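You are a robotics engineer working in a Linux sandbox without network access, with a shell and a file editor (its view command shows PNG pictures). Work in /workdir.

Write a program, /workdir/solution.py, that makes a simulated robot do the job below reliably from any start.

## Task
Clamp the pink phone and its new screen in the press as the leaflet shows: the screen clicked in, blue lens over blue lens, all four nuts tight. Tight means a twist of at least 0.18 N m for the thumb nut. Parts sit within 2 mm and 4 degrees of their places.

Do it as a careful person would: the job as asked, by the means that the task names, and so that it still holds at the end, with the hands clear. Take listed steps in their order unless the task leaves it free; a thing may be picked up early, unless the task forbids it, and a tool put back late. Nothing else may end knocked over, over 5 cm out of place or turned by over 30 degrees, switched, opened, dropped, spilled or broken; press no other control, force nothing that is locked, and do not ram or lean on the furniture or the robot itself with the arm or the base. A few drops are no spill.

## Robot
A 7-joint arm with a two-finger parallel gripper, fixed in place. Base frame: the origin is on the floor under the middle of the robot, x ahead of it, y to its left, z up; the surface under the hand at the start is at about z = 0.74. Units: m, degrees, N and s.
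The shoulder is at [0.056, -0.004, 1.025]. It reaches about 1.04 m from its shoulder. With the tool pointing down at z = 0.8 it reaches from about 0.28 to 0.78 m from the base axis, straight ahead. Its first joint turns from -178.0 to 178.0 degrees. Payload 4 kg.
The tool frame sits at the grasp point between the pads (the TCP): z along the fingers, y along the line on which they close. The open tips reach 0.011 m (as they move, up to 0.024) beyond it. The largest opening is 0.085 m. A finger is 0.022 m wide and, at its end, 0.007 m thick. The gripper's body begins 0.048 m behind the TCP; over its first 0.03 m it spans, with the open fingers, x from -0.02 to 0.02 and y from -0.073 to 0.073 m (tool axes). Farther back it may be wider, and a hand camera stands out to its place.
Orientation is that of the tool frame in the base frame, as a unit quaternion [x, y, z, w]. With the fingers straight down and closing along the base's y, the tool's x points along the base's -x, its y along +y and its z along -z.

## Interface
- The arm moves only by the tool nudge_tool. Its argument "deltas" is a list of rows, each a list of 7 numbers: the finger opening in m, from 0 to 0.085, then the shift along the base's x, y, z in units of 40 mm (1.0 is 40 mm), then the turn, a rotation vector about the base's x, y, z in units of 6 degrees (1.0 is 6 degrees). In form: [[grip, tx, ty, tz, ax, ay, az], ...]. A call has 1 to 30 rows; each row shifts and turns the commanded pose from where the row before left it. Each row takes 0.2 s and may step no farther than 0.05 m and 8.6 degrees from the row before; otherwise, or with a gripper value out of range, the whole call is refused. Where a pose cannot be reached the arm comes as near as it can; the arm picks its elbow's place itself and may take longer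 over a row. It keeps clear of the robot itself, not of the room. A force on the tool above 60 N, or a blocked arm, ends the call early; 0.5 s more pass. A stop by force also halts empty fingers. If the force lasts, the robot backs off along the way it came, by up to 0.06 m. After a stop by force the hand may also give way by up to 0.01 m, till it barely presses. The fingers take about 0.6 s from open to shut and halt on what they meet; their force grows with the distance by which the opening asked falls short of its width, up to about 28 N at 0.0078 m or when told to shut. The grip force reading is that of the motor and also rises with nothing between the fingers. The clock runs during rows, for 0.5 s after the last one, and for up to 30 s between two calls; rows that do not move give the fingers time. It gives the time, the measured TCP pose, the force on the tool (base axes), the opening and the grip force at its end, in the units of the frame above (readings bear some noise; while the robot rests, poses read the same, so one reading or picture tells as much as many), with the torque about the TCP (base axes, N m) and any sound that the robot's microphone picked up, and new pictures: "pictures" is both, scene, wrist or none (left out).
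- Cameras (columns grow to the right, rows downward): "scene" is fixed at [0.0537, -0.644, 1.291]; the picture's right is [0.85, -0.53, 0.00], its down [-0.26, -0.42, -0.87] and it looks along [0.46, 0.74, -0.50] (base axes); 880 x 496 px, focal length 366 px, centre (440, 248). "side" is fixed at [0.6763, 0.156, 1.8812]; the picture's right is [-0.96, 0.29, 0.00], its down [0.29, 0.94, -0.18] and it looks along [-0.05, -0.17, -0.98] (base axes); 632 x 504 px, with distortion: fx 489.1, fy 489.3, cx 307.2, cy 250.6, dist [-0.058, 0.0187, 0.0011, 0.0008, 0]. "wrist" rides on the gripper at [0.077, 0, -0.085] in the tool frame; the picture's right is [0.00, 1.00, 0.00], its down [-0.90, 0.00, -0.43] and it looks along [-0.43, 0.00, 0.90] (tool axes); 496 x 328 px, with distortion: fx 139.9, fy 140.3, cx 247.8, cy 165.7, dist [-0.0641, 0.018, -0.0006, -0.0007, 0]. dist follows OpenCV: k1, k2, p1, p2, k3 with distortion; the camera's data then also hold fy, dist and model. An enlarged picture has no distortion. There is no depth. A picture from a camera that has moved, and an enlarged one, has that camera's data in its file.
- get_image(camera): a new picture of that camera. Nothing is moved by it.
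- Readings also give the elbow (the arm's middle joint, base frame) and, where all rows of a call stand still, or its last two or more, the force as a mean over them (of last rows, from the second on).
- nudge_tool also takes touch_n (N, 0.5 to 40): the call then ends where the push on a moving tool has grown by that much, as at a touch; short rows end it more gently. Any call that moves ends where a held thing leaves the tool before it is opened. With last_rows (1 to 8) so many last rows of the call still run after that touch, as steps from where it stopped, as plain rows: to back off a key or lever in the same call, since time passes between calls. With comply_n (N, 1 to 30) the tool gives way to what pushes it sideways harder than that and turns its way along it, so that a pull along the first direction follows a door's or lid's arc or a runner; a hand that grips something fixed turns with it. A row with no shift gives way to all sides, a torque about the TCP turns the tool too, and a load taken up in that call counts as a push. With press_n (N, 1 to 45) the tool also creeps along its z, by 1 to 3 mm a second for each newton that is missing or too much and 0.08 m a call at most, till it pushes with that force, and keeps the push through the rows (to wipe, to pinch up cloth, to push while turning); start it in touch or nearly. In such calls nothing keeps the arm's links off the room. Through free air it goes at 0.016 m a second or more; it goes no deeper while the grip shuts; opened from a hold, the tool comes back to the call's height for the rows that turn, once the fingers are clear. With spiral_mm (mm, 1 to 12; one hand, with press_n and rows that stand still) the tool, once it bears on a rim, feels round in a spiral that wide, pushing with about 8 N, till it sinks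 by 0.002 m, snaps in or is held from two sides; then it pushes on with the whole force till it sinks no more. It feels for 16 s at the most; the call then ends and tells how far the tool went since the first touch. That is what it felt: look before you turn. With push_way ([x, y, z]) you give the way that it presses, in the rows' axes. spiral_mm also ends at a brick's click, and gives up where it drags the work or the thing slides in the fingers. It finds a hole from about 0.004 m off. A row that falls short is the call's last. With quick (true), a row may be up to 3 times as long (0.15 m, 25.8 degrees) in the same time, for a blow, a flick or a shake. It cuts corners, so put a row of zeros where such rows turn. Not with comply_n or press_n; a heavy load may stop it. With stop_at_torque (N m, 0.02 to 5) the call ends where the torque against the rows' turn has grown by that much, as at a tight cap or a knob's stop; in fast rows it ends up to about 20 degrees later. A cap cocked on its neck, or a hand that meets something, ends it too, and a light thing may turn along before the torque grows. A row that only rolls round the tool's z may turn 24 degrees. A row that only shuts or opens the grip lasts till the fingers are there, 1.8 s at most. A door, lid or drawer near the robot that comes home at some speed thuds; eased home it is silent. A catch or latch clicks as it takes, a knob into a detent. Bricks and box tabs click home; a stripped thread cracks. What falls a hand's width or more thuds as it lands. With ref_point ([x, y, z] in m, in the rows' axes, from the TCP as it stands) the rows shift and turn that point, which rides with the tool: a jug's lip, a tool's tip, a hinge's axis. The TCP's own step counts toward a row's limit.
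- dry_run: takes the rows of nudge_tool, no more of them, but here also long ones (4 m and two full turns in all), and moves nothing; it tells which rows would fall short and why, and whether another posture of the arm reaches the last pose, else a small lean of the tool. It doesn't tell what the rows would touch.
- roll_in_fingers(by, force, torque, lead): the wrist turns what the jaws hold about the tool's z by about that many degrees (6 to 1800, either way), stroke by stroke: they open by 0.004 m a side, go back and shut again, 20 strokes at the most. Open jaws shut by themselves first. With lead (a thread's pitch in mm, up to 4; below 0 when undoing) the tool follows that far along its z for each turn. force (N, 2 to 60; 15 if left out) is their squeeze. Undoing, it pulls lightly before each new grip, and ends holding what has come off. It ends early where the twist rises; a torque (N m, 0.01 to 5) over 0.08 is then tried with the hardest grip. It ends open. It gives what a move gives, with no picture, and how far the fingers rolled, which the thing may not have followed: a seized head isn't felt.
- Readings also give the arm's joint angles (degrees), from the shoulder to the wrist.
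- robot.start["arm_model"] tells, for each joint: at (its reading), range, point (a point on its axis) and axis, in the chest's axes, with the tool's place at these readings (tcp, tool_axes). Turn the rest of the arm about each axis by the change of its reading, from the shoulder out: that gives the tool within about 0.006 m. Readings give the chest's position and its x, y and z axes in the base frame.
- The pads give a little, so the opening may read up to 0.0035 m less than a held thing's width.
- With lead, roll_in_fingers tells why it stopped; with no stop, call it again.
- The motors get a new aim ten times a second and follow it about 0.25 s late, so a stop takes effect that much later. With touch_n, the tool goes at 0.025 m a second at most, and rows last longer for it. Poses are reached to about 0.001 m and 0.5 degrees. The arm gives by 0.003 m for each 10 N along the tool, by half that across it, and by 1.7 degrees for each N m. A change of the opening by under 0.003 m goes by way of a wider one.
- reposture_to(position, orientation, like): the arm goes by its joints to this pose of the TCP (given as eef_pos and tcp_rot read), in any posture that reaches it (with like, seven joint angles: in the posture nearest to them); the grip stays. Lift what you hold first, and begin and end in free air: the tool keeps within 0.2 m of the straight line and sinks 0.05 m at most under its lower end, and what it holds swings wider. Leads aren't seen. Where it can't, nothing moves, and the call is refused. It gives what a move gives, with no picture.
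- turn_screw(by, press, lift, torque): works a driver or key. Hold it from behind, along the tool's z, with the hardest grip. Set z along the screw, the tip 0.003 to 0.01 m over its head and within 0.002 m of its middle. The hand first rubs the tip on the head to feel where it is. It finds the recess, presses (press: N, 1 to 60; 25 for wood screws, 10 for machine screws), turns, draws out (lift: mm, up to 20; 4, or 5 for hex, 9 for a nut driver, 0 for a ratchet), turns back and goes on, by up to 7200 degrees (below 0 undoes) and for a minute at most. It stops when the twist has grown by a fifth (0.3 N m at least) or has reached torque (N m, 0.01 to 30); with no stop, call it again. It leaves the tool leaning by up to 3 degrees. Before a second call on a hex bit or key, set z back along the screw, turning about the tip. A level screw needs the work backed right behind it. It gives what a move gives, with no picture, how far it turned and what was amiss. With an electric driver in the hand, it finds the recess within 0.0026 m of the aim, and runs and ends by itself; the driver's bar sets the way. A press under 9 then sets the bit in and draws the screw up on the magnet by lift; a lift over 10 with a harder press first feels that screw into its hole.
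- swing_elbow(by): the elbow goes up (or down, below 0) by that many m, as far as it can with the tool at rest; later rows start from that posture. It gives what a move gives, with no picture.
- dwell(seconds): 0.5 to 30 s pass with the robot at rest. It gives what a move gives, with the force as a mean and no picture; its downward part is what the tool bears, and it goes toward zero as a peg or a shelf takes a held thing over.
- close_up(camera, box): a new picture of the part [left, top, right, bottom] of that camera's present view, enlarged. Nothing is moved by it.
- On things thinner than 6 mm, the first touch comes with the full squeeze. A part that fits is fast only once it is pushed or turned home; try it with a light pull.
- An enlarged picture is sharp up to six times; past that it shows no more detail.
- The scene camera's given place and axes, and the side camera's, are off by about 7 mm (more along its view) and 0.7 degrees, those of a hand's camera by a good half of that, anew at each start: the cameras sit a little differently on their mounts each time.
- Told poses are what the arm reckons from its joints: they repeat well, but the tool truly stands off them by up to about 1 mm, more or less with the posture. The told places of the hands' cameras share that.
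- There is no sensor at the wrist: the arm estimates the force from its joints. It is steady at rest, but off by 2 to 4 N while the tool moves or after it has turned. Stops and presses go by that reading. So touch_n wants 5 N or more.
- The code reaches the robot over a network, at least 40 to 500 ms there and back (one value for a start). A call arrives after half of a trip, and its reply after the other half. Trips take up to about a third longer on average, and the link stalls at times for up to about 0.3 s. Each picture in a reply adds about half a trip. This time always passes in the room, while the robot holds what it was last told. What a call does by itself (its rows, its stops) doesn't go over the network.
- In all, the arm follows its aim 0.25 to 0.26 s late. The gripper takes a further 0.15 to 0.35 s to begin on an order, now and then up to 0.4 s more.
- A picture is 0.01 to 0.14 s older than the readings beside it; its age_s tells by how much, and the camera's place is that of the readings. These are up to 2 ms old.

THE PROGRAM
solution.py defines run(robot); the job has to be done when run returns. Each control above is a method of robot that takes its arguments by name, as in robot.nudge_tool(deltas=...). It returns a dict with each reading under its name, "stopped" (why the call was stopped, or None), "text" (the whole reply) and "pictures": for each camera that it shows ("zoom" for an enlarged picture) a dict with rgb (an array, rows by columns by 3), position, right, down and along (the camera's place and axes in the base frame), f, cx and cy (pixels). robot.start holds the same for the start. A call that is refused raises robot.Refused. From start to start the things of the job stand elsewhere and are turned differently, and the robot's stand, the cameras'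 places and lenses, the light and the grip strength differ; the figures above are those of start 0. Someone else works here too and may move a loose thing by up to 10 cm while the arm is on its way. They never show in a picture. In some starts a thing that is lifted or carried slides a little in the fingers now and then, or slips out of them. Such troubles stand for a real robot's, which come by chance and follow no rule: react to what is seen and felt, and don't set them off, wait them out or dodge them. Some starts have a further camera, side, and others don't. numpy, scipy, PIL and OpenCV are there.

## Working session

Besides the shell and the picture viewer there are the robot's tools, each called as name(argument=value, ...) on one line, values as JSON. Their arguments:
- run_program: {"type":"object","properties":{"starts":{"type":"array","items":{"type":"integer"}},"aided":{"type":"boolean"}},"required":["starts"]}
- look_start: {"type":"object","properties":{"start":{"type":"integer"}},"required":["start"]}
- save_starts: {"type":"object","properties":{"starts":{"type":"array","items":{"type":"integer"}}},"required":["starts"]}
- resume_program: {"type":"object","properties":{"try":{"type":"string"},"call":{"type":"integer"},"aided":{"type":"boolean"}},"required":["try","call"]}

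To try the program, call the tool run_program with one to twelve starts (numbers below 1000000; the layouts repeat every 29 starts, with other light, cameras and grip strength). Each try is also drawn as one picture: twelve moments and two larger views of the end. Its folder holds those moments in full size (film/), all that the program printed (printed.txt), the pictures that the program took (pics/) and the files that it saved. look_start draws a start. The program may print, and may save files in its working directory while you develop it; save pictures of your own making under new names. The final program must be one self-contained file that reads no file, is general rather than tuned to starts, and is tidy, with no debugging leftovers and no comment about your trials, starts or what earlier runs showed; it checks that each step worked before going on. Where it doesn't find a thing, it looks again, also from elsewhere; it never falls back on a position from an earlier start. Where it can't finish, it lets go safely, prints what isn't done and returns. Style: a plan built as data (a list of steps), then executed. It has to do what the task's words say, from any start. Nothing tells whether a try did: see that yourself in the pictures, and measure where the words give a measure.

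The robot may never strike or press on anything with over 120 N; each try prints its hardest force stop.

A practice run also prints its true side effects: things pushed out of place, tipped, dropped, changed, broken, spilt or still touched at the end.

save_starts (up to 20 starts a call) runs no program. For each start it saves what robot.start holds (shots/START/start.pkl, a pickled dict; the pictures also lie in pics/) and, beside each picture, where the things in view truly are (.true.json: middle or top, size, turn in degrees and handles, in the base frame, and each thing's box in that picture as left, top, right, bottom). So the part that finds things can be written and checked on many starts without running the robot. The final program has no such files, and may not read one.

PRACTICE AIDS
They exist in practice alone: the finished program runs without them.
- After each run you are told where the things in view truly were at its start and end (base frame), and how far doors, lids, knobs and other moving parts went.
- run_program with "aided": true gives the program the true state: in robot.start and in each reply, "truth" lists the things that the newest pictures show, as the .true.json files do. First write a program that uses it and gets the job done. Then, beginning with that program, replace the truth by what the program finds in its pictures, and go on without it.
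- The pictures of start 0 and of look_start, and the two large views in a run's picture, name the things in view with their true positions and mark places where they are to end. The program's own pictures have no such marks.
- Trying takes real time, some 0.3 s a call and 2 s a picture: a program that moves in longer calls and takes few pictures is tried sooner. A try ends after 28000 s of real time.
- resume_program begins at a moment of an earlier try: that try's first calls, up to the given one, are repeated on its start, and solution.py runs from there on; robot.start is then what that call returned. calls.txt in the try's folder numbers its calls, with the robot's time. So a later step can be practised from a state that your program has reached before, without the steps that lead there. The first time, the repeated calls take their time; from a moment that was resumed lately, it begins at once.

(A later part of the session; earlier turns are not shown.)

```bash
cd /workdir; cat dev/src/50_fit.py dev/src/60_bench.py dev/src/65_grip.py
```

```text
# ---------------------------------------------------------------- finding and measuring things

AREA = (0.1, 1.05, -0.7, 0.85)      # x and y limits of what is searched


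@dataclass(eq=False)
class Sighting:
    kind: Kind
    pose: np.ndarray
    fit: float = 0.0        # the share of its edges that the picture has, along or across it, whichever is less
    looks: float = 0.0      # how well its colours agree
    outline: float = 0.0    # the share of all its edges that the picture has

    @property
    def quality(self):
        return self.fit * self.looks

    def stray(self, target):
        """How far, seen from above, any point of it lies from where it would be at the target."""
        angle = wrap(yaw_of(self.pose) - yaw_of(target), 360.0 if self.kind.lens else self.kind.period)
        sweep = 0.0 if self.kind is NUT else self.kind.radius * abs(np.radians(angle))
        return np.linalg.norm(self.pose[:2, 3] - target[:2, 3]) + sweep


def nudged(frame, change):
    """The frame after a shift and a turn along its own axes."""
    return frame @ pose(change[:3], turn(change[3:]))


class Edges:
    """Where a picture has edges across the edges that a thing would show at a given pose."""
    STEP = 0.5

    def __init__(self, view, kind, frame, spans, screen=None):
        eye = carry(inverse(frame), view.eye)
        facing = ((eye - kind.points) * kind.walls).sum(1) > 0
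        world = carry(frame, kind.points)
        pixels = view.project(world)
        along = view.project(carry(frame, kind.points + 1e-4 * kind.ways)) - pixels
        along /= np.linalg.norm(along, axis=1, keepdims=True) + 1e-12
        outward = np.c_[-along[:, 1], along[:, 0]]
        drop = np.where(kind.role == "foot", 1.0, -1.0)[:, None] * UP * kind.thickness
        wall = np.abs(((view.project(carry(frame, kind.points + drop)) - pixels) * outward).sum(1))
        keep = np.where(kind.role == "foot", facing, (kind.role != "top") | ~facing | (wall > 3))
        keep &= ~view.behind_hand(world) & (pixels > 3).all(1) & (pixels < np.array(view.rgb.shape[1::-1]) - 4).all(1)
        if screen:
            keep &= ~screen(view, world)
        self.view, self.points, self.ways = view, kind.points[keep], kind.ways[keep]
        self.telling = np.where(kind.role == "top", ~facing | (kind.thickness == 0), kind.role != "foot")[keep]
        self.tinted = self.telling & (kind.role[keep] != "mark")
        self.pixels, self.outward, along = pixels[keep], outward[keep], along[keep]
        sizes = np.array([1e-4] * 3 + [0.05] * 3)
        self.slopes = np.stack([((view.project(carry(nudged(frame, change), self.points)) - self.pixels)
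                                 * self.outward).sum(1) for change in np.diag(sizes)], 1) / sizes
        if keep.any():
            self.reach = min(np.abs(self.slopes * spans).sum(1).max() + 4, 90)
            self.scan(kind, along)

    def scan(self, kind, along):
        self.offsets = np.arange(-np.ceil(self.reach) - 3, np.ceil(self.reach) + 3.1, self.STEP)
        line = self.pixels[:, None] + self.offsets[:, None] * self.outward[:, None]
        colours = np.mean([self.view.sample(line + side * along[:, None]) for side in (-1.2, 0, 1.2)], 0)
        change = gaussian_filter1d(colours, 1.3, axis=1, order=1) / self.STEP
        light = gaussian_filter1d(colours.mean(2), 4, axis=1)
        self.contrast = np.nan_to_num(np.linalg.norm(change, axis=2))
        relative = np.nan_to_num(self.contrast / (light + 40))
        peaks = (self.contrast == maximum_filter1d(self.contrast, 5, axis=1)) & (relative > 0.012)
        self.strength = peaks * relative / (relative + 0.04)
        tint = np.nan_to_num(kind.colour(*hues(colours)))
        inner, outer = np.roll(tint, 3, 1), np.roll(tint, -3, 1)
        middle = len(self.offsets) // 2
        self.within, self.without = tint[:, middle - 6:middle + 1].max(1), tint[:, middle + 3:middle + 10].min(1)
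        self.merit = self.strength * (0.4 + 0.3 * inner + 0.3 * np.clip(inner - outer, 0, 1))

    def votes(self, changes, slack):
        """For each change of the pose, the merit of the edges that come within the slack (pixels)."""
        near = self.merit.copy()
        for shift in 2 ** np.arange(int(np.log2(slack / self.STEP)) + 1):
            padded = np.pad(near, ((0, 0), (shift, shift)))
            near = np.maximum(near, np.maximum(padded[:, 2 * shift:], padded[:, :-2 * shift])
                              - 0.6 * shift * self.STEP / slack)
        index = np.rint((changes @ self.slopes.T - self.offsets[0]) / self.STEP).astype(int)
        return near[np.arange(len(near)), np.clip(index, 0, near.shape[1] - 1)].sum(1)

    def nearest(self, slack):
        """Offset (pixels) and strength of the best edge near each point."""
        close = np.clip(1 - (self.offsets / slack) ** 2, 0, 1)
        rows, best = np.arange(len(self.merit)), np.clip((self.merit * close).argmax(1), 1, len(close) - 2)
        before, peak, after = (self.contrast[rows, best + side] for side in (-1, 0, 1))
        fine = np.clip(0.5 * (before - after) / np.minimum(before - 2 * peak + after, -1e-6), -1, 1)
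        return self.offsets[best] + fine * self.STEP, self.strength[rows, best] * (close[best] > 0)


def edges_in(views, kind, frame, spans=np.zeros(6), screen=None):
    found = [Edges(view, kind, frame, spans, screen) for view in views]
    return [edges for edges in found if len(edges.points)]


def best_change(found, spans):
    """The change of pose within the spans that gathers most edges, by narrowing down random trials."""
    random = np.random.default_rng(0)
    pixels = max(edges.reach for edges in found)
    kept, count = np.zeros((1, 6)), 2000 if spans[3:5].max() < 2 else 6000
    for width in (1.0, 0.3, 0.15, 0.08, 0.04, 0.02):
        trials = kept[random.integers(len(kept), size=count)] + random.uniform(-1, 1, (count, 6)) * spans * width
        trials = np.vstack([kept, np.clip(trials, -spans, spans)])
        votes = sum(edges.votes(trials, max(1.5, pixels * min(width, 0.5) / 3)) for edges in found)
        kept = trials[np.argsort(-votes)[:max(20, int(300 * width))]]
    return kept[0]


def measure(views, kind, guess, spans, leeway, screen=None):
    """Fit a thing to its edges.

    The spans tell how far to search, and the leeway how far the result may stray from the guess on
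    the evidence of a few edges; both are shifts along and turns about the thing's own axes.
    `screen(view, points)` tells which points other things hide.
    """
    frame, spans, leeway = guess, np.array(spans, float), np.array(leeway, float)
    for share in (1.0, 0.25):
        found = edges_in(views, kind, frame, spans * share, screen)
        if not found:
            return Sighting(kind, guess)
        frame = nudged(frame, best_change(found, spans * share))
    for slack in (3.5, 2.5, 2.0):
        found = edges_in(views, kind, frame, screen=screen)
        if not found:
            return Sighting(kind, guess)
        offsets, strength = (np.concatenate(values) for values in zip(*(edges.nearest(slack) for edges in found)))
        slopes = np.vstack([edges.slopes for edges in found])
        weight = strength * np.concatenate([np.where(edges.telling, 1.0, 0.3) for edges in found])
        strayed = inverse(guess) @ frame
        strayed, change = np.r_[strayed[:3, 3], turn_of(strayed)], np.zeros(6)
        for scale in (slack / 2, slack / 4, slack / 6):
            robust = weight / (1 + ((slopes @ change - offsets) / scale) ** 2)
            change = np.linalg.solve(slopes.T * robust @ slopes + np.diag(leeway ** -2),
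                                     slopes.T * robust @ offsets - strayed / leeway ** 2)
        frame = nudged(frame, change)
    met = ramp(strength, 0.15, 0.45) * ramp(-np.abs(slopes @ change - offsets), -1.6, -0.8)
    telling = np.concatenate([edges.telling for edges in found])
    ways = np.abs(np.vstack([edges.ways for edges in found]))
    sides = [ways[:, 0] * telling, np.hypot(ways[:, 1], ways[:, 2]) * telling]
    fit = min((met * side).sum() / max(side.sum(), 10) for side in sides)
    frame = lens_ahead(views, kind, frame, screen)
    outline = (met * telling).sum() / max(telling.sum(), 10)
    return Sighting(kind, frame, fit, looks_of(views, kind, frame, found, screen), outline)


def colours_at(views, points, screen):
    """The colours of the points in each view, NaN where they are not seen."""
    colours = np.array([view.sample(view.project(points)[None])[0] for view in views])
    for row, view in zip(colours, views):
        row[view.behind_hand(points) | (screen(view, points) if screen else False)] = np.nan
    return colours


def mean_seen(values):
    values = values[np.isfinite(values)]
    return float(values.mean()) if values.size else 0.0


def lens_ahead(views, kind, frame, screen):
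    """The frame, turned end for end if the lens and the speaker show at the other end, which should be blank."""
    if not kind.lens:
        return frame
    row = np.mgrid[0.0605:1:1, -0.02:0.02:27j, 0:1].reshape(3, -1).T
    ends = [frame, frame @ level(yaw=180)]
    logs = [np.log(colours_at(views, carry(end, row), screen) + 20) for end in ends]
    busy = [mean_seen(np.abs(values[:, 3:] - values[:, :-3])) for values in logs]
    return ends[int(busy[0] > 0 and busy[1] > busy[0] + 0.04)]


def looks_of(views, kind, frame, found, screen):
    """How well the colours on a thing's face and on both sides of its edges agree with its kind."""
    points = carry(frame, kind.patch_points)
    colours = colours_at(views, points, screen)
    looks = ramp(mean_seen(kind.patch[1](*hues(colours))), 0.3, 0.8)
    looks *= ramp(mean_seen(np.concatenate([edges.within[edges.tinted] for edges in found])), 0.15, 0.6)
    if kind.colour not in (grey, white):
        looks *= ramp(-mean_seen(np.concatenate([edges.without[edges.tinted] for edges in found])), -0.9, -0.5)
    if kind.plain:
        beside = colours_at(views, points + 0.005 * (frame[:3, 0] + frame[:3, 1]), screen)
        steps = np.abs(np.log((colours.mean(2) + 10) / (beside.mean(2) + 10)))[:, kind.patch_points[:, :2].max(1) < 0.02]
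        looks *= ramp(-mean_seen(ramp(steps, 0.15, 0.3)), -0.15, -0.05)
    return float(looks)


def top_view(view, height, area, cell):
    """The picture redrawn on a level plane: rows run along x and columns along y; NaN where unseen."""
    grid = np.mgrid[area[0]:area[1]:cell, area[2]:area[3]:cell].transpose(1, 2, 0)
    points = np.dstack([grid, np.full(grid.shape[:2], height)])
    colours = view.sample(view.project(points))
    seen = np.isfinite(colours[..., 0])
    colours[seen] = np.where(view.behind_hand(points[seen])[:, None], np.nan, colours[seen])
    return colours, points


def likely_poses(view, kind, height, count):
    """Poses at that height where the outline and the colour of a kind match the picture best, with their scores."""
    cell, span = max(0.0022, kind.radius / 20), 1.45 * (view.eye[2] - height)
    x, y = view.eye[:2]
    area = max(AREA[0], x - span), min(AREA[1], x + span), max(AREA[2], y - span), min(AREA[3], y + span)
    colours, points = top_view(view, height, area, cell)
    seen = np.isfinite(colours[..., 0])
    colours = np.nan_to_num(colours)
    tint = (kind.patch[1](*hues(colours)) * seen).astype(np.float32)
    size = int(kind.radius / cell) + 2
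    if tint.sum() < 10:
        return []
    if kind.lens:
        tint -= 0.1 * seen
    smooth = cv2.GaussianBlur(colours, (0, 0), 0.6)
    down, right = np.gradient(smooth, axis=(0, 1))
    energy = (down ** 2 + right ** 2).sum(2) + (0.05 * (smooth.mean(2) + 40)) ** 2
    grain = np.dstack([(down ** 2 - right ** 2).sum(2), 2 * (down * right).sum(2)]) / energy[..., None]
    grain *= cv2.erode(seen.astype(np.uint8), np.ones((5, 5)))[..., None]
    left, top, width, rows = cv2.boundingRect((tint > 0.3).astype(np.uint8))
    window = np.s_[max(top - size, 0):top + rows + size, max(left - size, 0):left + width + size]
    layers = np.dstack([cv2.GaussianBlur(grain, (0, 0), 0.8), tint])[window].astype(np.float32)
    layers, points = np.pad(layers, ((size, size), (size, size), (0, 0))), points[window]
    yaws = np.arange(0, 360 if kind.lens else kind.period, max(4.0, np.degrees(2.2 * cell / kind.radius)))
    scores = np.array([cv2.matchTemplate(layers, template(kind, yaw, cell, size), cv2.TM_CCORR) for yaw in yaws])
    best, matches = scores.max(0), []
    while len(matches) < count and best.max() > 0.4:
        row, column = np.unravel_index(best.argmax(), best.shape)
        matches.append((best.max(), level(*points[row, column], yaws[scores[:, row, column].argmax()])))
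        cv2.circle(best, (int(column), int(row)), int(0.02 / cell), 0.0, -1)
    return matches


def template(kind, yaw, cell, size):
    rotation = turn(UP * yaw)[:2, :2]
    result = np.zeros((2 * size + 1, 2 * size + 1, 3), np.float32)
    top = kind.role == "top"
    rows, columns = np.rint(kind.points[top, :2] @ rotation.T / cell + size).astype(int).T
    walls = kind.walls[top, :2] @ rotation.T
    np.add.at(result, (rows, columns, 0), (walls[:, 0] ** 2 - walls[:, 1] ** 2) / top.sum())
    np.add.at(result, (rows, columns, 1), 2 * walls[:, 0] * walls[:, 1] / top.sum())
    mask = np.zeros(result.shape[:2], np.uint8)
    corners = (kind.patch[0] @ rotation.T / cell + size)[:, ::-1]
    cv2.fillPoly(mask, [np.rint(corners * 16).astype(np.int32)], 1, shift=4)
    result[..., 2] = 0.5 * mask / mask.sum()
    return result


def find(views, kind, heights, count, doubt, lean, screen=None):
    """Sightings of a kind with its top within `doubt` of one of the heights and leaning by `lean` at most."""
    matches = [(*match, view.eye) for view in views for match in likely_poses(view, kind, np.mean(heights), count + 2)]
    guesses = []
    for _, guess, eye in sorted(matches, key=lambda match: -match[0]):
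        if all(Sighting(kind, guess).stray(other) > 0.012 for other, _ in guesses):
            guesses.append((guess, guess[:3, 3] - eye))
    spans = (0.007 + doubt, 0.007 + doubt, doubt, lean, lean, min(15.0, np.degrees(0.007 / kind.radius)))
    leeway = (0.02, 0.02, doubt / 2, 0.05 + lean, 0.05 + lean, 20.0)
    return [measure(views, kind, shifted(guess, ray * (height - guess[2, 3]) / ray[2]), spans, leeway, screen)
            for guess, ray in guesses[:2 * count + 3] for height in heights]


def calibrate(camera, views, press):
    """Find how the camera sits on its mount, and the press, from pictures of the press."""
    def apply(values):
        camera.error = nudged(np.eye(4), values[:6])
        return press @ level(*values[6:])

    def misses(values):
        frame = apply(values)
        rows = [((edges.view.project(carry(frame, edges.points)) - edges.pixels) * edges.outward).sum(1) - offsets
                for edges, offsets, _ in matches]
        weights = [weight for _, _, weight in matches]
        return np.r_[np.concatenate(rows) * np.concatenate(weights), values / leeway]

    leeway = np.array([0.01] * 3 + [1.0] * 3 + [0.02, 0.02, 1e-5, 5.0])
    matches = []
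    for view in views:
        seen = measure([view], PRESS, press, (0.015, 0.015, 0.012, 1.0, 1.0, 3.0), (0.02, 0.02, 0.02, 2.0, 2.0, 5.0))
        if seen.fit > 0.6:
            edges = Edges(view, PRESS, seen.pose, np.zeros(6))
            offsets, strength = edges.nearest(2.0)
            matches.append((edges, offsets, strength * edges.telling))
    if len(matches) < len(views) - 1:
        raise Trouble("the press is not clearly seen")
    result = least_squares(misses, np.zeros(10), x_scale=[1e-3] * 3 + [0.1] * 3 + [1e-3] * 3 + [0.1],
                           loss="soft_l1", f_scale=0.5)
    if np.median(np.abs(result.fun)) > 0.8:
        raise Trouble("the pictures of the press do not agree")
    return apply(result.x)



# ---------------------------------------------------------------- what is known of the table

TABLE_HEIGHT = 0.74
CORNERS = np.array([(1, 1), (-1, -1), (1, -1), (-1, 1)])
POSTS = np.array([((x - 0.003, y - 0.003, 0.0), (x + 0.003, y + 0.003, height))
                  for place, height in (((STUD_X, STUD_Y), STUD_HEIGHT), ((PIN_X, PIN_Y), PIN_HEIGHT))
                  for x, y in CORNERS * place])
POST_POINTS = np.vstack([np.mgrid[low[0]:high[0]:2j, low[1]:high[1]:2j, 0:high[2]:7j].reshape(3, -1).T
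                         for low, high in POSTS])
KIT = {STOP: 2, BED: 1, PHONE: 1, SCREEN: 1, PAD: 1, PLATE: 1, BAR: 2, NUT: 4}


def distance_to(boxes, points):
    """The least distance between any of the points and any of the boxes."""
    outside = np.maximum(np.maximum(boxes[:, :1] - points, points - boxes[:, 1:]), 0.0)
    return np.sqrt((outside ** 2).sum(2).min(initial=1.0))


def overlap(first, second):
    """Whether two things take up the same room."""
    points = carry(inverse(first.pose) @ second.pose, second.kind.solid)
    inside = np.zeros(len(points), bool)
    for low, high in first.kind.boxes:
        inside |= ((points > low + (0.002, 0.002, -0.008)) & (points < high + (-0.002, -0.002, 0.003))).all(1)
    return inside.mean() > 0.15


class Bench:
    """The press, the leaflet and the parts, as last seen."""

    def __init__(self):
        self.press = self.leaflet = self.bare = self.cells = self.border = None
        self.loose, self.seated, self.spacers = [], [], []

    @property
    def table(self):
        return self.press[2, 3] - PRESS.thickness

    def cover(self, but=None):
        """A function that tells which points are hidden by the things other than one."""
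        things = [(self.press, POSTS)] + [(part.pose, part.kind.boxes + ((0, 0, 0), (0, 0, -0.0005)))
                                          for part in self.loose + self.seated if part is not but]
        if self.leaflet is not None:
            things.append((self.leaflet @ pose(rotation=turn((LEAFLET.slope, 0, 0))),
                           LEAFLET.boxes + ((-0.004, -0.004, -0.004), (0.004, 0.004, 0.004))))

        def hidden(view, points):
            return np.any([view.hidden_by(frame, boxes, points) for frame, boxes in things], 0)
        return hidden

    def clearance(self, tools, boxes, but=None):
        """The least distance of boxes that ride with the tool from the things, and from the table."""
        points = np.vstack([carry(self.press, POST_POINTS), carry(self.press, PRESS.solid),
                            carry(self.leaflet, LEAFLET.solid)]
                           + [carry(part.pose, part.kind.solid) for part in self.loose + self.seated if part is not but])
        least = 1.0
        for tool in tools:
            local = carry(inverse(tool), points)
            least = min(least, distance_to(boxes, local[(np.abs(local[:, :2]) < 0.16).all(1)]))
            lowest = np.minimum(boxes[:, 0] * tool[2, :3], boxes[:, 1] * tool[2, :3]).sum(1) + tool[2, 3]
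            least = min(least, lowest[4:].min() - self.table - SPACER)
        return least

    def map_table(self, views):
        """Note where the table is bare, going by its colour around the press."""
        around = carry(self.press, edge_points(rectangle(0.26, 0.16), 0.005, False)[0] - UP * PRESS.thickness)
        own = np.nanmedian(np.array(hues(colours_at(views, around, None))[:2]).reshape(2, -1), 1)
        maps = [top_view(view, self.table, AREA, 0.005) for view in views]
        red, blue, _ = hues(np.array([colours for colours, _ in maps]))
        bare = (np.hypot(red - own[0], blue - own[1]) < 0.17).any(0).astype(np.uint8)
        _, labels, stats, _ = cv2.connectedComponentsWithStats(cv2.morphologyEx(bare, cv2.MORPH_OPEN, np.ones((3, 3))))
        self.bare, self.cells = labels == 1 + stats[1:, cv2.CC_STAT_AREA].argmax(), maps[0][1]
        self.border = cv2.convexHull(self.cells[self.bare][:, :2].astype(np.float32))

    def on_table(self, frame):
        return cv2.pointPolygonTest(self.border, (frame[0, 3], frame[1, 3]), True) > 0.005

    def on_press(self, part):
        return distance_to(PRESS.boxes, carry(inverse(self.press), carry(part.pose, part.kind.solid)) * (1, 1, 0)) == 0

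    def as_laid_out(self, part):
        return abs(part.pose[2, 3] - part.kind.thickness - part.kind.rests - self.table) < 0.003

    def remeasure(self, views, part, guess, shift, lift, lean):
        spin = min(15.0, np.degrees(min(shift, 0.008) / part.kind.radius))
        return measure(views, part.kind, guess, (shift, shift, lift, lean, lean, spin),
                       (0.02, 0.02, lift / 2, lean, lean, 20.0), self.cover(part))

    def note_spacer(self, part):
        """Remember the spacer from which a broad part is taken."""
        if part.kind.radius > 0.06 and self.as_laid_out(part) and not self.on_press(part):
            self.spacers.append(level(*part.pose[:2, 3], self.table + SPACER, yaw_of(part.pose)))

    def free_spots(self, part, shoulder):
        """Poses for a part in easy reach, the nearest first: the thin screen on a spacer, or on the bare table."""
        kind = part.kind
        if kind is SCREEN:
            yield from (spacer @ level(z=kind.thickness, yaw=yaw) for spacer in self.spacers for yaw in (0, 180))
        room = cv2.distanceTransform(self.bare.astype(np.uint8), cv2.DIST_L2, 5) * 0.005
        spots = self.cells[::3, ::3][room[::3, ::3] > kind.radius + 0.015]
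        spots = spots[np.abs(np.linalg.norm(spots[:, :2] - shoulder[:2], axis=1) - 0.52) < 0.13]
        for other in self.loose:
            if other is not part:
                apart = np.linalg.norm(spots[:, :2] - other.pose[:2, 3], axis=1)
                spots = spots[apart > kind.radius + other.kind.radius + 0.015]
        for spot in spots[np.argsort(np.linalg.norm(spots - part.pose[:3, 3], axis=1))]:
            for swing in (0, -30, 30, -60, 60):
                yield level(*spot[:2], self.table + kind.thickness, yaw_of(part.pose) + swing)

    def find_leaflet(self, views):
        face = np.mgrid[-0.2:0.2:9j, 0.01:0.31:7j, 0:1].reshape(3, -1).T
        ring = edge_points(rectangle(0.45, 0.352, at=(0.0, 0.161)), 0.04, False)[0]
        weights = np.r_[np.full(len(face), 1 / len(face)), np.full(len(ring), -1 / len(ring))]
        places = np.mgrid[0.4:0.95:0.015, -0.4:0.6:0.02, self.table:1:1].reshape(3, -1).T
        best = []
        for yaw in range(-120, -59, 6):
            shape = carry(level(yaw=yaw), np.vstack([face, ring]) @ turn((LEAFLET.slope, 0, 0)).T)
            tints = np.array([white(*hues(view.sample(view.project(places[:, None] + shape)))) for view in views])
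            scores = np.nansum(tints, 0) / np.maximum(np.isfinite(tints).sum(0), 1) @ weights
            best.append((scores.max(), *places[scores.argmax()], yaw))
        seen = measure(views, LEAFLET, level(*max(best)[1:]), (0.025, 0.02, 0.002, 2.0, 0.0, 6.0),
                       (0.05, 0.05, 0.002, 2.0, 0.2, 10.0))
        if seen.fit < 0.3:
            raise Trouble("the leaflet is not clearly seen")
        self.leaflet = seen.pose

    def missing(self):
        return {kind: count - sum(part.kind is kind for part in self.seated + self.loose) for kind, count in KIT.items()}

    def admit(self, sightings, least):
        """Add to the loose parts the best sightings that are of a missing kind and have room where they are."""
        for sighting in sorted(sightings, key=lambda seen: -seen.quality - 0.1 * self.as_laid_out(seen)):
            others = [Sighting(PRESS, self.press)] + self.seated + self.loose
            if (self.missing()[sighting.kind] and sighting.quality > least and self.on_table(sighting.pose)
                    and not any(overlap(other, sighting) for other in others)):
                self.loose.append(sighting)

    def take_stock(self, views):
        """Find the parts that are not yet in the press: lying flat, or else wherever they may have fallen."""
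        self.loose = []
        for layers, doubt, lean, least in (([(0.0, SPACER)], 0.002, 0.0, 0.45),
                                           ([(0.005, 0.015, 0.025), (0.035, 0.045, 0.055)], 0.006, 10.0, 0.3)):
            self.admit([sighting for kind, count in self.missing().items() if count for supports in layers
                        for sighting in find(views, kind, np.add(supports, self.table + kind.thickness), KIT[kind],
                                             doubt, lean, self.cover())], least)


# ---------------------------------------------------------------- ways to hold a part

@dataclass
class Grip:
    """A pinch across a part. The hand may lean about the line on which the fingers close, come in
    twisted, so that the part turns as they close, and take the part off its middle."""
    kind: Kind
    heading: float
    width: float
    lean: float = 0.0
    twist: float = 0.0
    along: float = 0.0

    @property
    def opening(self):
        return min(WIDEST, self.width + 0.014 + 0.05 * np.tan(np.radians(abs(self.twist))))

    @property
    def hold(self):
        """The tool in the part's frame once the fingers are shut."""
        rotation = turn(UP * self.heading) @ FINGERS_DOWN[:3, :3] @ turn((0, self.lean, 0))
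        tip = np.array([self.along, 0.0, self.kind.hang - self.kind.thickness])
        return pose(tip - rotation[:, 2] * tip_reach(self.width), rotation)

    def tool(self, frame, table):
        """Where the tool takes a part that lies at this pose, its finger tips clear of the table."""
        tool = frame @ level(yaw=self.twist) @ self.hold
        lowest = carry(tool, [(side * 0.011, 0, tip_reach(self.width)) for side in (-1, 1)])[:, 2].min()
        return shifted(tool, UP * max(0.0, table + min(0.004, frame[2, 3] - table - 0.002) - lowest))


def upright_grips(kind):
    return [Grip(kind, heading, width) for heading, width in kind.grips]


def all_grips(kind):
    """The plainest first."""
    shifts = (0.0, -0.012, 0.012, -0.024, 0.024) if kind.period == 180 else (0.0,)
    grips = [Grip(kind, heading, width, lean, twist, along) for heading, width in kind.grips
             for lean in range(-54, 55, 3) for along in shifts
             for twist in ((0, -10, 10, -20, 20) if width < 0.025 else (0,))]
    return sorted(grips, key=lambda grip: abs(grip.lean) + 0.8 * abs(grip.twist) + 1500 * abs(grip.along))
```

```bash
cd /workdir; cat dev/src/70_work.py; cat dev/harness.py; cat dev/dev_solution.py; ls runs/021_start0 | head -30; ls runs/021_start0 | wc -l
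```

```text
# ---------------------------------------------------------------- looking, moving and handling

def expect(stopped):
    if stopped:
        raise Trouble(f"the arm stopped short ({stopped})")


class Handler:
    """Finds parts, picks them up and sets them down."""

    def __init__(self, robot):
        self.arm = Arm(robot)
        self.camera = Camera(robot, self.arm)
        self.bench = Bench()
        self.held = self.in_hand = self.width = None
        self.blocked = []       # poses of the tool that did not work out
        self.viewpoints = cycle(((0, 0.40, 0.57), (10, 0.34, 0.50), (-8, 0.36, 0.64), (4, 0.44, 0.45)))

    def travel(self, target):
        """Up, over the things and down to the target."""
        arm, bench = self.arm, self.bench
        boxes = hand_boxes(max(arm.grip, arm.opening))
        if self.held:
            points = carry(self.in_hand, self.held.kind.points)
            boxes = np.vstack([[(points.min(0), points.max(0))], boxes])
        for rise, pull in sorted(product((0.08, 0.115, 0.16, 0.22, 0.3), (0.0, 0.05, 0.1, 0.16)), key=sum):
            ups = [shifted(end, UP * max(0.0, bench.table + rise - end[2, 3])) for end in (arm.aim, target)]
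            pulled = [shifted(up, -pull * turn(UP * arm.bearing(up[:3, 3]))[:, 0]) for up in ups]
            stations = [ups[0], *pulled, ups[1]] if pull else ups
            path = [tool for start, end in zip(stations, stations[1:])
                    for tool in arm.sweep_path(start, end, 0.04, arm.split(start)[1])]
            if bench.clearance(path, boxes, self.held) > 0.012:
                break
        else:
            raise Trouble("there is no free way for the hand")
        expect(arm.line(ups[0]) or arm.follow(path) or arm.line(target) or arm.rest(1))
        arm.trim()

    def room(self, tool, opening, but=None):
        """The hand's clearance as it comes down to this pose; negative if it cannot get there."""
        if not self.arm.can_reach(tool) or any(np.abs(tool - other).max() < 0.006 for other in self.blocked):
            return -1.0
        return self.bench.clearance([shifted(tool, UP * rise) for rise in (0.0, 0.02, 0.04, 0.07)],
                                    hand_boxes(opening), but)

    def feel_top(self, frame, within=0.005):
        """How far above this pose the shut finger tips, which hover over it, meet a surface."""
        arm = self.arm
        tool = level(*frame[:2, 3], frame[2, 3] + tip_reach(0.0), yaw_of(arm.aim)) @ FINGERS_DOWN
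        arm.set_grip(0.0)
        expect(arm.line(shifted(tool, UP * (within + 0.004)), 0.005, touch_n=10))
        touched = arm.lower(tool[2, 3] - within - 0.004)
        height = arm.pose[2, 3] - tool[2, 3]
        arm.lift(0.03)
        if not touched:
            raise Trouble("there is nothing to be felt where it should be")
        return height

    # -- looking

    def lookouts(self):
        """Poses from which the camera overlooks the table, other ones at each call."""
        swing, height, distance = next(self.viewpoints)
        tools = []
        for bearing in range(swing - 42, swing + 40, 20):
            facing = turn(UP * bearing)
            position = np.r_[self.arm.shoulder[:2], TABLE_HEIGHT + height] + distance * facing[:, 0]
            rotation = facing @ turn((0, -10, 0)) @ turn(UP * 90) @ FINGERS_DOWN[:3, :3]
            tools.append(self.camera.tool_for(position, rotation))
        return tools

    def survey(self, tools):
        views = []
        for tool in tools:
            self.arm.sweep(tool)
            self.arm.rest(1)
            views.append(self.camera.look_wide())
        return views

    def look_round(self):
        tools = self.lookouts()
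        self.arm.grip = WIDEST
        self.travel(tools[0])
        views = self.survey(tools)
        self.bench.map_table(views)
        self.bench.take_stock(views)

    def inspect(self, part, shift, lift, lean):
        """Measure a part that lies within these bounds of where it is thought to be."""
        view = self.camera.look_at(carry(part.pose, part.kind.points), 0.006 + shift)
        return self.bench.remeasure([view], part, part.pose, shift, lift, lean)

    def locate(self, part):
        """Measure a loose part closely; if it lies higher, lower or askew, with a second picture."""
        arm, bench = self.arm, self.bench
        around = carry(part.pose, part.kind.points)
        views = [self.camera.look_at(around, 0.02)]
        seen = bench.remeasure(views, part, part.pose, 0.015, 0.002, 0.3)
        if seen.quality < 0.75 or not bench.as_laid_out(seen):
            expect(arm.line(shifted(arm.aim, turn(UP * arm.bearing(arm.aim[:3, 3])) @ (-0.035, 0.0, 0.035))) or arm.rest(1))
            views.append(self.camera.look_at(around, 0.025))
            seen = max((bench.remeasure(views, part, shifted(part.pose, UP * rise), 0.015, lift, lean)
                        for rise, (lift, lean) in product((0.0, -SPACER, SPACER), ((0.003, 0.3), (0.008, 12.0)))),
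                       key=lambda sighting: sighting.quality - 0.01 * min(tilt_of(sighting.pose), 5))
        if seen.quality < 0.4:
            raise Trouble(f"the {part.kind.name} is not where it was seen")
        return seen.pose

    def look_in_hand(self):
        """Measure the held part, which may have slid, and the press in one picture; returns the press."""
        arm, bench, part = self.arm, self.bench, self.held
        part.pose = arm.pose @ self.in_hand
        view = self.camera.look_at(np.vstack([carry(part.pose, part.kind.points),
                                              carry(bench.press, PRESS.points)]), 0.005)
        across = np.abs(self.in_hand[1, :2]) if part.kind is not NUT else np.zeros(2)
        firm, slid = (measure([view], part.kind, part.pose, spans, spans / 2, bench.cover(part))
                      for spans in (np.r_[0.003 - 0.002 * across, 0.0005, 0.3, 0.3, 1.0],
                                    np.r_[0.012 - 0.011 * across, 0.007, 0.5 + 12 * across, 1.0]))
        seen = slid if slid.outline > firm.outline + 0.1 else firm
        if seen.outline * seen.looks < 0.35 or seen.pose[:3, 0] @ part.pose[:3, 0] < 0:
            raise Trouble(f"the {part.kind.name} does not lie in the fingers as expected")
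        part.pose, self.in_hand = seen.pose, inverse(view.tool) @ seen.pose
        tips = carry(inverse(self.in_hand), UP * tip_reach(self.width))
        if tilt_of(self.in_hand) > 6 or np.linalg.norm(tips[:2]) > 0.014 or tips[2] < -part.kind.thickness - 0.004:
            raise Trouble(f"the {part.kind.name} has slid too far in the fingers")
        press = measure([view], PRESS, bench.press, (0.002, 0.002, 0.001, 0, 0, 0.5),
                        (0.001, 0.001, 0.0003, 0.05, 0.05, 0.3), bench.cover())
        return press.pose if press.fit > 0.4 else bench.press

    # -- picking up

    def pick(self, part, grip):
        """Take the part up; False if a close look shows that the grip has to be chosen anew."""
        arm, bench, kind = self.arm, self.bench, part.kind
        arm.grip = grip.opening
        planned = grip.tool(part.pose, bench.table)
        self.travel(shifted(planned, UP * (kind.thickness + 0.025)))
        before, part.pose = part.pose, self.locate(part)
        flip = 180.0 * (part.pose[:3, 0] @ before[:3, 0] < 0)
        tool = grip.tool(part.pose @ level(yaw=flip), bench.table)
        shift, rotation = gap(planned, tool)
        if np.linalg.norm(shift) > 0.008 or np.linalg.norm(rotation[:2]) > 4:
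            return False
        self.blocked.append(planned)
        expect(arm.line(shifted(tool, UP * (kind.thickness + 0.02))))
        if arm.lower(tool[2, 3], 0.004, 10) or arm.settle(tool, 0.0, 0.0008):
            raise Trouble(f"the fingers met something on their way to the {kind.name}")
        self.in_hand = inverse(arm.pose) @ part.pose @ level(yaw=grip.twist)
        arm.set_grip(grip.width - 0.009)
        self.held, self.width = part, grip.width
        self.check_hold()
        self.blocked.pop()
        bench.note_spacer(part)
        expect(arm.lift(0.03))
        self.check_hold()
        return True

    def holds(self):
        return self.held is not None and -0.005 < self.arm.opening - self.width < 0.002

    def check_hold(self):
        if not self.holds():
            raise Trouble(f"the {self.held.kind.name} is not in the fingers")

    def upright_way(self, part, frame, goals):
        """The best upright grip on a part at this pose, with the goal that it can be brought to."""
        arm, ways = self.arm, []
        for grip in upright_grips(part.kind):
            tool = grip.tool(frame, self.bench.table)
            room = self.room(tool, grip.opening, part)
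            for goal in goals:
                if room > 0.003 and arm.can_reach(goal @ grip.hold):
                    roll = abs(arm.split(tool)[1]) + abs(arm.split(goal @ grip.hold)[1])
                    ways.append((roll / 100 - min(room, 0.01) * 300 + grip.width * 20, len(ways), grip, goal))
        return min(ways)[2:] if ways else None

    def any_grip(self, part):
        for least, grip in product((0.003, 0.0005), all_grips(part.kind)):
            if self.room(grip.tool(part.pose, self.bench.table), grip.opening, part) > least:
                return grip
        self.blocked = []
        raise Trouble(f"the {part.kind.name} cannot be reached")

    def fetch(self, kind, goals):
        """Take a part of this kind with the hand upright, by way of a handier spot if need be."""
        bench = self.bench
        parts = [part for part in bench.loose if part.kind is kind]
        if not parts:
            raise Trouble(f"no {kind.name} is to be seen")
        part = min(parts, key=lambda part: (not bench.on_press(part), not self.upright_way(part, part.pose, goals),
                                            np.linalg.norm(part.pose[:3, 3] - self.arm.shoulder)))
        for _ in range(6):
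            grip, goal = self.upright_way(part, part.pose, goals) or (self.any_grip(part), None)
            if self.pick(part, grip):
                if goal is not None:
                    return goal
                self.put_aside(lambda spot: self.upright_way(part, spot, goals))
        raise Trouble(f"the {kind.name} cannot be taken upright")

    # -- setting down

    def let_go(self):
        arm = self.arm
        if self.held:
            self.held.pose, self.held = arm.pose @ self.in_hand, None
        arm.set_grip(arm.opening + 0.011)
        arm.lift(0.035)
        arm.aim = arm.pose

    def put_aside(self, suits=lambda spot: True):
        arm, part = self.arm, self.held
        for spot in self.bench.free_spots(part, arm.shoulder):
            tool = spot @ inverse(self.in_hand)
            if self.room(tool, self.width + 0.01, part) > 0.003 and suits(spot):
                break
        else:
            raise Trouble(f"there is no room to put the {part.kind.name} down")
        self.travel(shifted(tool, UP * 0.025))
        self.check_hold()
        if not arm.lower(tool[2, 3] - 0.005, 0.002) or arm.pose[2, 3] - tool[2, 3] > 0.008:
            self.blocked.append(tool)
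            raise Trouble(f"the spot for the {part.kind.name} is not as it was seen")
        self.let_go()
        part.pose = spot

    def free_hand(self):
        """Set down whatever is in the fingers, aside or else where it is, and rise."""
        arm = self.arm
        arm.rest(1)
        for _ in range(3):
            if self.holds():
                try:
                    self.put_aside()
                except Trouble:
                    arm.lift(0.02)
        if arm.opening > arm.grip + 0.003:
            arm.lower(self.bench.table, 0.003)
        self.let_go()
"""dev only: logging, state saving and resuming"""
import sys,pickle,time,traceback,copy,builtins
import numpy as np
import main
from main import *
np.set_printoptions(suppress=True,linewidth=200)
KINDS={k.name:k for k in [PRESS,LEAFLET,*KIT]}
TRUE={'end stop':'end stop','silicone bed':'silicone bed','phone':'pink phone body','screen':'white phone screen','pressing pad':'pressing pad','pressure plate':'pressure plate','cross bar':'cross bar','thumb nut':'thumb nut'}
def mm(v): return np.round(np.asarray(v)*1e3,1)
class Proxy:
    def __init__(s,robot,base=0): s.r=robot; s.start=robot.start; s.Refused=robot.Refused; s.n=base; s.log=open('trace.txt','w'); s.last=robot.start; s.truth=None; s.hook=None
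    def say(s,*a): s.log.write(' '.join(str(x) for x in a)+'\n'); s.log.flush()
    def __getattr__(s,name):
        f=getattr(s.r,name)
        def call(**k):
            if s.hook: s.hook(name,k)
            r=f(**k); s.n+=1
            if r.get('truth'): s.truth=r['truth']
            a={x:(len(y) if x=='deltas' else y) for x,y in k.items() if x not in ('position','orientation','like','camera')}
            if 'eef_pos' in r:
                s.last=r
                extra={x:y for x,y in r.items() if x not in ('time_s','eef_pos','tcp_rot','contact_force','torque','grip_width','gripper_force','joint angles','elbow','chest position','chest axes','text','pictures','stopped','truth','mean force') and not x.startswith('joints allow') and not x.startswith('stopped in')}
                a=' '.join(f'{x[:5]}={y}' for x,y in a.items())
                st=(r['stopped'] or '').replace('the force on the tool changed by as much as was asked','TOUCH').replace('stopped in ','')[:50].split('; the comm')[0]
                s.say(f"{s.n} {name[:5]} {a} t={r['time_s']} p={r['eef_pos']} F={r['contact_force']} w={r['grip_width']} j={np.round(r['joint angles']).astype(int).tolist()} {st} {extra or ''}".replace(', ',','))
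            else: s.say(s.n,name,a.get('box',''))
            return r
        return call
class Cam: pass
def strip(view):
    v=copy.copy(view); v.camera=Cam(); v.camera.error=view.camera.error.copy(); v.camera.mount=view.camera.mount; v.rgb=v.rgb.astype(np.uint8); return v
def dump_bench(b):
    d=dict(vars(b)); 
    for k in ('loose','seated'): d[k]=[(p.kind.name,p.pose.copy(),p.fit,p.looks) for p in d[k]]
    return d
def load_bench(d):
    b=Bench(); vars(b).update(d)
    for k in ('loose','seated'): setattr(b,k,[Sighting(KINDS[n],P,f,l) for n,P,f,l in d[k]])
    return b
def brief(x):
    if isinstance(x,Kind): return x.name
    if isinstance(x,Sighting): return f'<{x.kind.name} {mm(x.pose[:3,3])} yaw {yaw_of(x.pose):.1f} tilt {tilt_of(x.pose):.1f} q {x.fit:.2f}*{x.looks:.2f}>'
    if isinstance(x,Grip): return f'<grip h{x.heading:.0f} l{x.lean} t{x.twist} a{x.along}>'
    if isinstance(x,np.ndarray) and x.shape==(4,4): return f'[{mm(x[:3,3])} {yaw_of(x):.1f}]'
    if isinstance(x,float): return f'{x:.4f}'
    if isinstance(x,(bool,np.bool_,int,type(None),str)): return str(x)
    return '.'
def true_of(px,s):
    ts=px.truth if isinstance(px.truth,list) else (px.truth or {}).get('things',[])
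    ts=[t for t in ts if t['name']==TRUE.get(s.kind.name)]
    if not ts: return ''
    c=carry(s.pose,[0,s.kind.outline[:,1].max()/2+s.kind.outline[:,1].min()/2,-s.kind.thickness/2]); t=min(ts,key=lambda t:np.linalg.norm(t['centre']-c))
    return f"true-seen={mm(t['centre']-c)} tilt {t['tilt']}"
def setup(robot,state=None):
    st=pickle.load(open(state,'rb')) if state else None
    if st:
        for k in ('arm_model',): robot.start[k]=st['start'][k]
        robot.start['pictures']=dict(robot.start.get('pictures') or {}); robot.start['pictures']['wrist']=st['start']['pictures']['wrist']
    px=Proxy(robot,st['calls'] if st else 0); w=Worker(px)
    w.first=st['start'] if st else {k:robot.start[k] for k in ('arm_model','pictures')}
    if st:
        w.camera.error,w.camera.mount=st['error'],st['mount']; w.bench=load_bench(st['bench']); w.arm.grip=st['grip']
    orig=main.measure; w.records=[]
    def measure(views,kind,guess,spans,leeway,screen=None):
        r=orig(views,kind,guess,spans,leeway,screen)
        f=sys._getframe(1); who=f.f_code.co_name
        while who.startswith('<'): f=f.f_back; who=f.f_code.co_name
        if who not in ('find','calibrate','take_stock','hunt'):
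            d=inverse(guess)@r.pose
            px.say(f"   m{len(w.records):03d} {who} {kind.name} fit={r.fit:.2f} all={r.outline:.2f} looks={r.looks:.2f} d={mm(d[:3,3])} r={np.round(turn_of(d),1)} {true_of(px,r)}")
            pickle.dump(dict(views=[strip(v) for v in views],kind=kind.name,guess=guess,spans=spans,leeway=leeway,pose=r.pose,bench=dump_bench(w.bench)|dict(bare=None,cells=None),call=px.n,truth=px.truth),open(f'm{len(w.records):03d}.pkl','wb'))
            w.records.append(0)
        return r
    main.measure=measure
    def wrap_method(cls,name):
        f=getattr(cls,name)
        def g(self,*a,**k):
            px.say(f' > {name}',*map(brief,a)); r=f(self,*a,**k)
            if r is not None: px.say(f' < {name}',brief(r))
            return r
        setattr(cls,name,g)
    for name in ('pick','put_aside','feel_top','coax','recover','let_go','seen_at','line_up','study','tip_over'):
        if hasattr(Worker,name): wrap_method(Worker,name)
    ts=Bench.take_stock; w.stocks=0
    def take_stock(self,views,*a):
        pickle.dump(dict(views=[strip(v) for v in views],bench=dump_bench(self),call=px.n,truth=px.truth,args=a),open(f'stock{w.stocks}.pkl','wb')); w.stocks+=1
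        t=time.process_time(); ts(self,views,*a)
        px.say(f'   stock{w.stocks-1} cpu {time.process_time()-t:.0f} missing',[k.name for k,c in self.missing().items() if c])
        for p in self.loose: px.say('    ',brief(p))
    Bench.take_stock=take_stock
    return w,px
def save(w,px,name):
    pickle.dump(dict(start=w.first,calls=px.n,error=w.camera.error,mount=w.camera.mount,bench=dump_bench(w.bench),aim=w.arm.aim,grip=w.arm.grip),open(f'state_{name}.pkl','wb'))
def steps(robot,state=None,first=0,last=99,prepare=None):
    w,px=setup(robot,state); t0=time.time()
    if prepare: prepare(w,px)
    def log(*a): px.say('!!',*a); builtins.print(f'@{px.n}',str(a[0])[:130])
    main.print=log
    for i,step in enumerate(PLAN):
        if not first<=i<=last: continue
        px.say(f'== {i} {step[0]}')
        if not carry_out(px,w,*step): print('FAILED at',i); break
        save(w,px,i+1)
    else: print('DONE')
    print(f'real {time.time()-t0:.0f}s cpu {time.process_time():.0f}s')
    return w,px
def scene(w,px,at=None,r=35):
    at=w.bench.press[:3,3]+UP*0.02 if at is None else at
    sc=w.first['pictures']['scene']; p=carry(inverse(camera_pose(sc)),at); u,v=p[:2]/p[2]*sc['f']+(sc['cx'],sc['cy'])
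    px.close_up(camera='scene',box=[int(u-r),int(v-r*0.6),int(u+r),int(v+r*0.55)])
def news(r):
    std=('time_s','eef_pos','tcp_rot','contact_force','torque','grip_width','gripper_force','joint angles','elbow','chest','joints allow','mean force')
    return [l for l in r['text'].split('\n') if not l.startswith(std)]
import sys
sys.path.insert(0,'/workdir/dev')
from harness import *
def run(robot):
    w,px=steps(robot)
    scene(w,px,r=45)
calls.txt
film
film.png
m000.pkl
m001.pkl
m002.pkl
m003.pkl
m004.pkl
m005.pkl
m006.pkl
m007.pkl
m008.pkl
m009.pkl
m010.pkl
m011.pkl
m012.pkl
m013.pkl
m014.pkl
m015.pkl
m016.pkl
m017.pkl
m018.pkl
m019.pkl
m020.pkl
m021.pkl
m022.pkl
m023.pkl
m024.pkl
m025.pkl
m026.pkl
222
```

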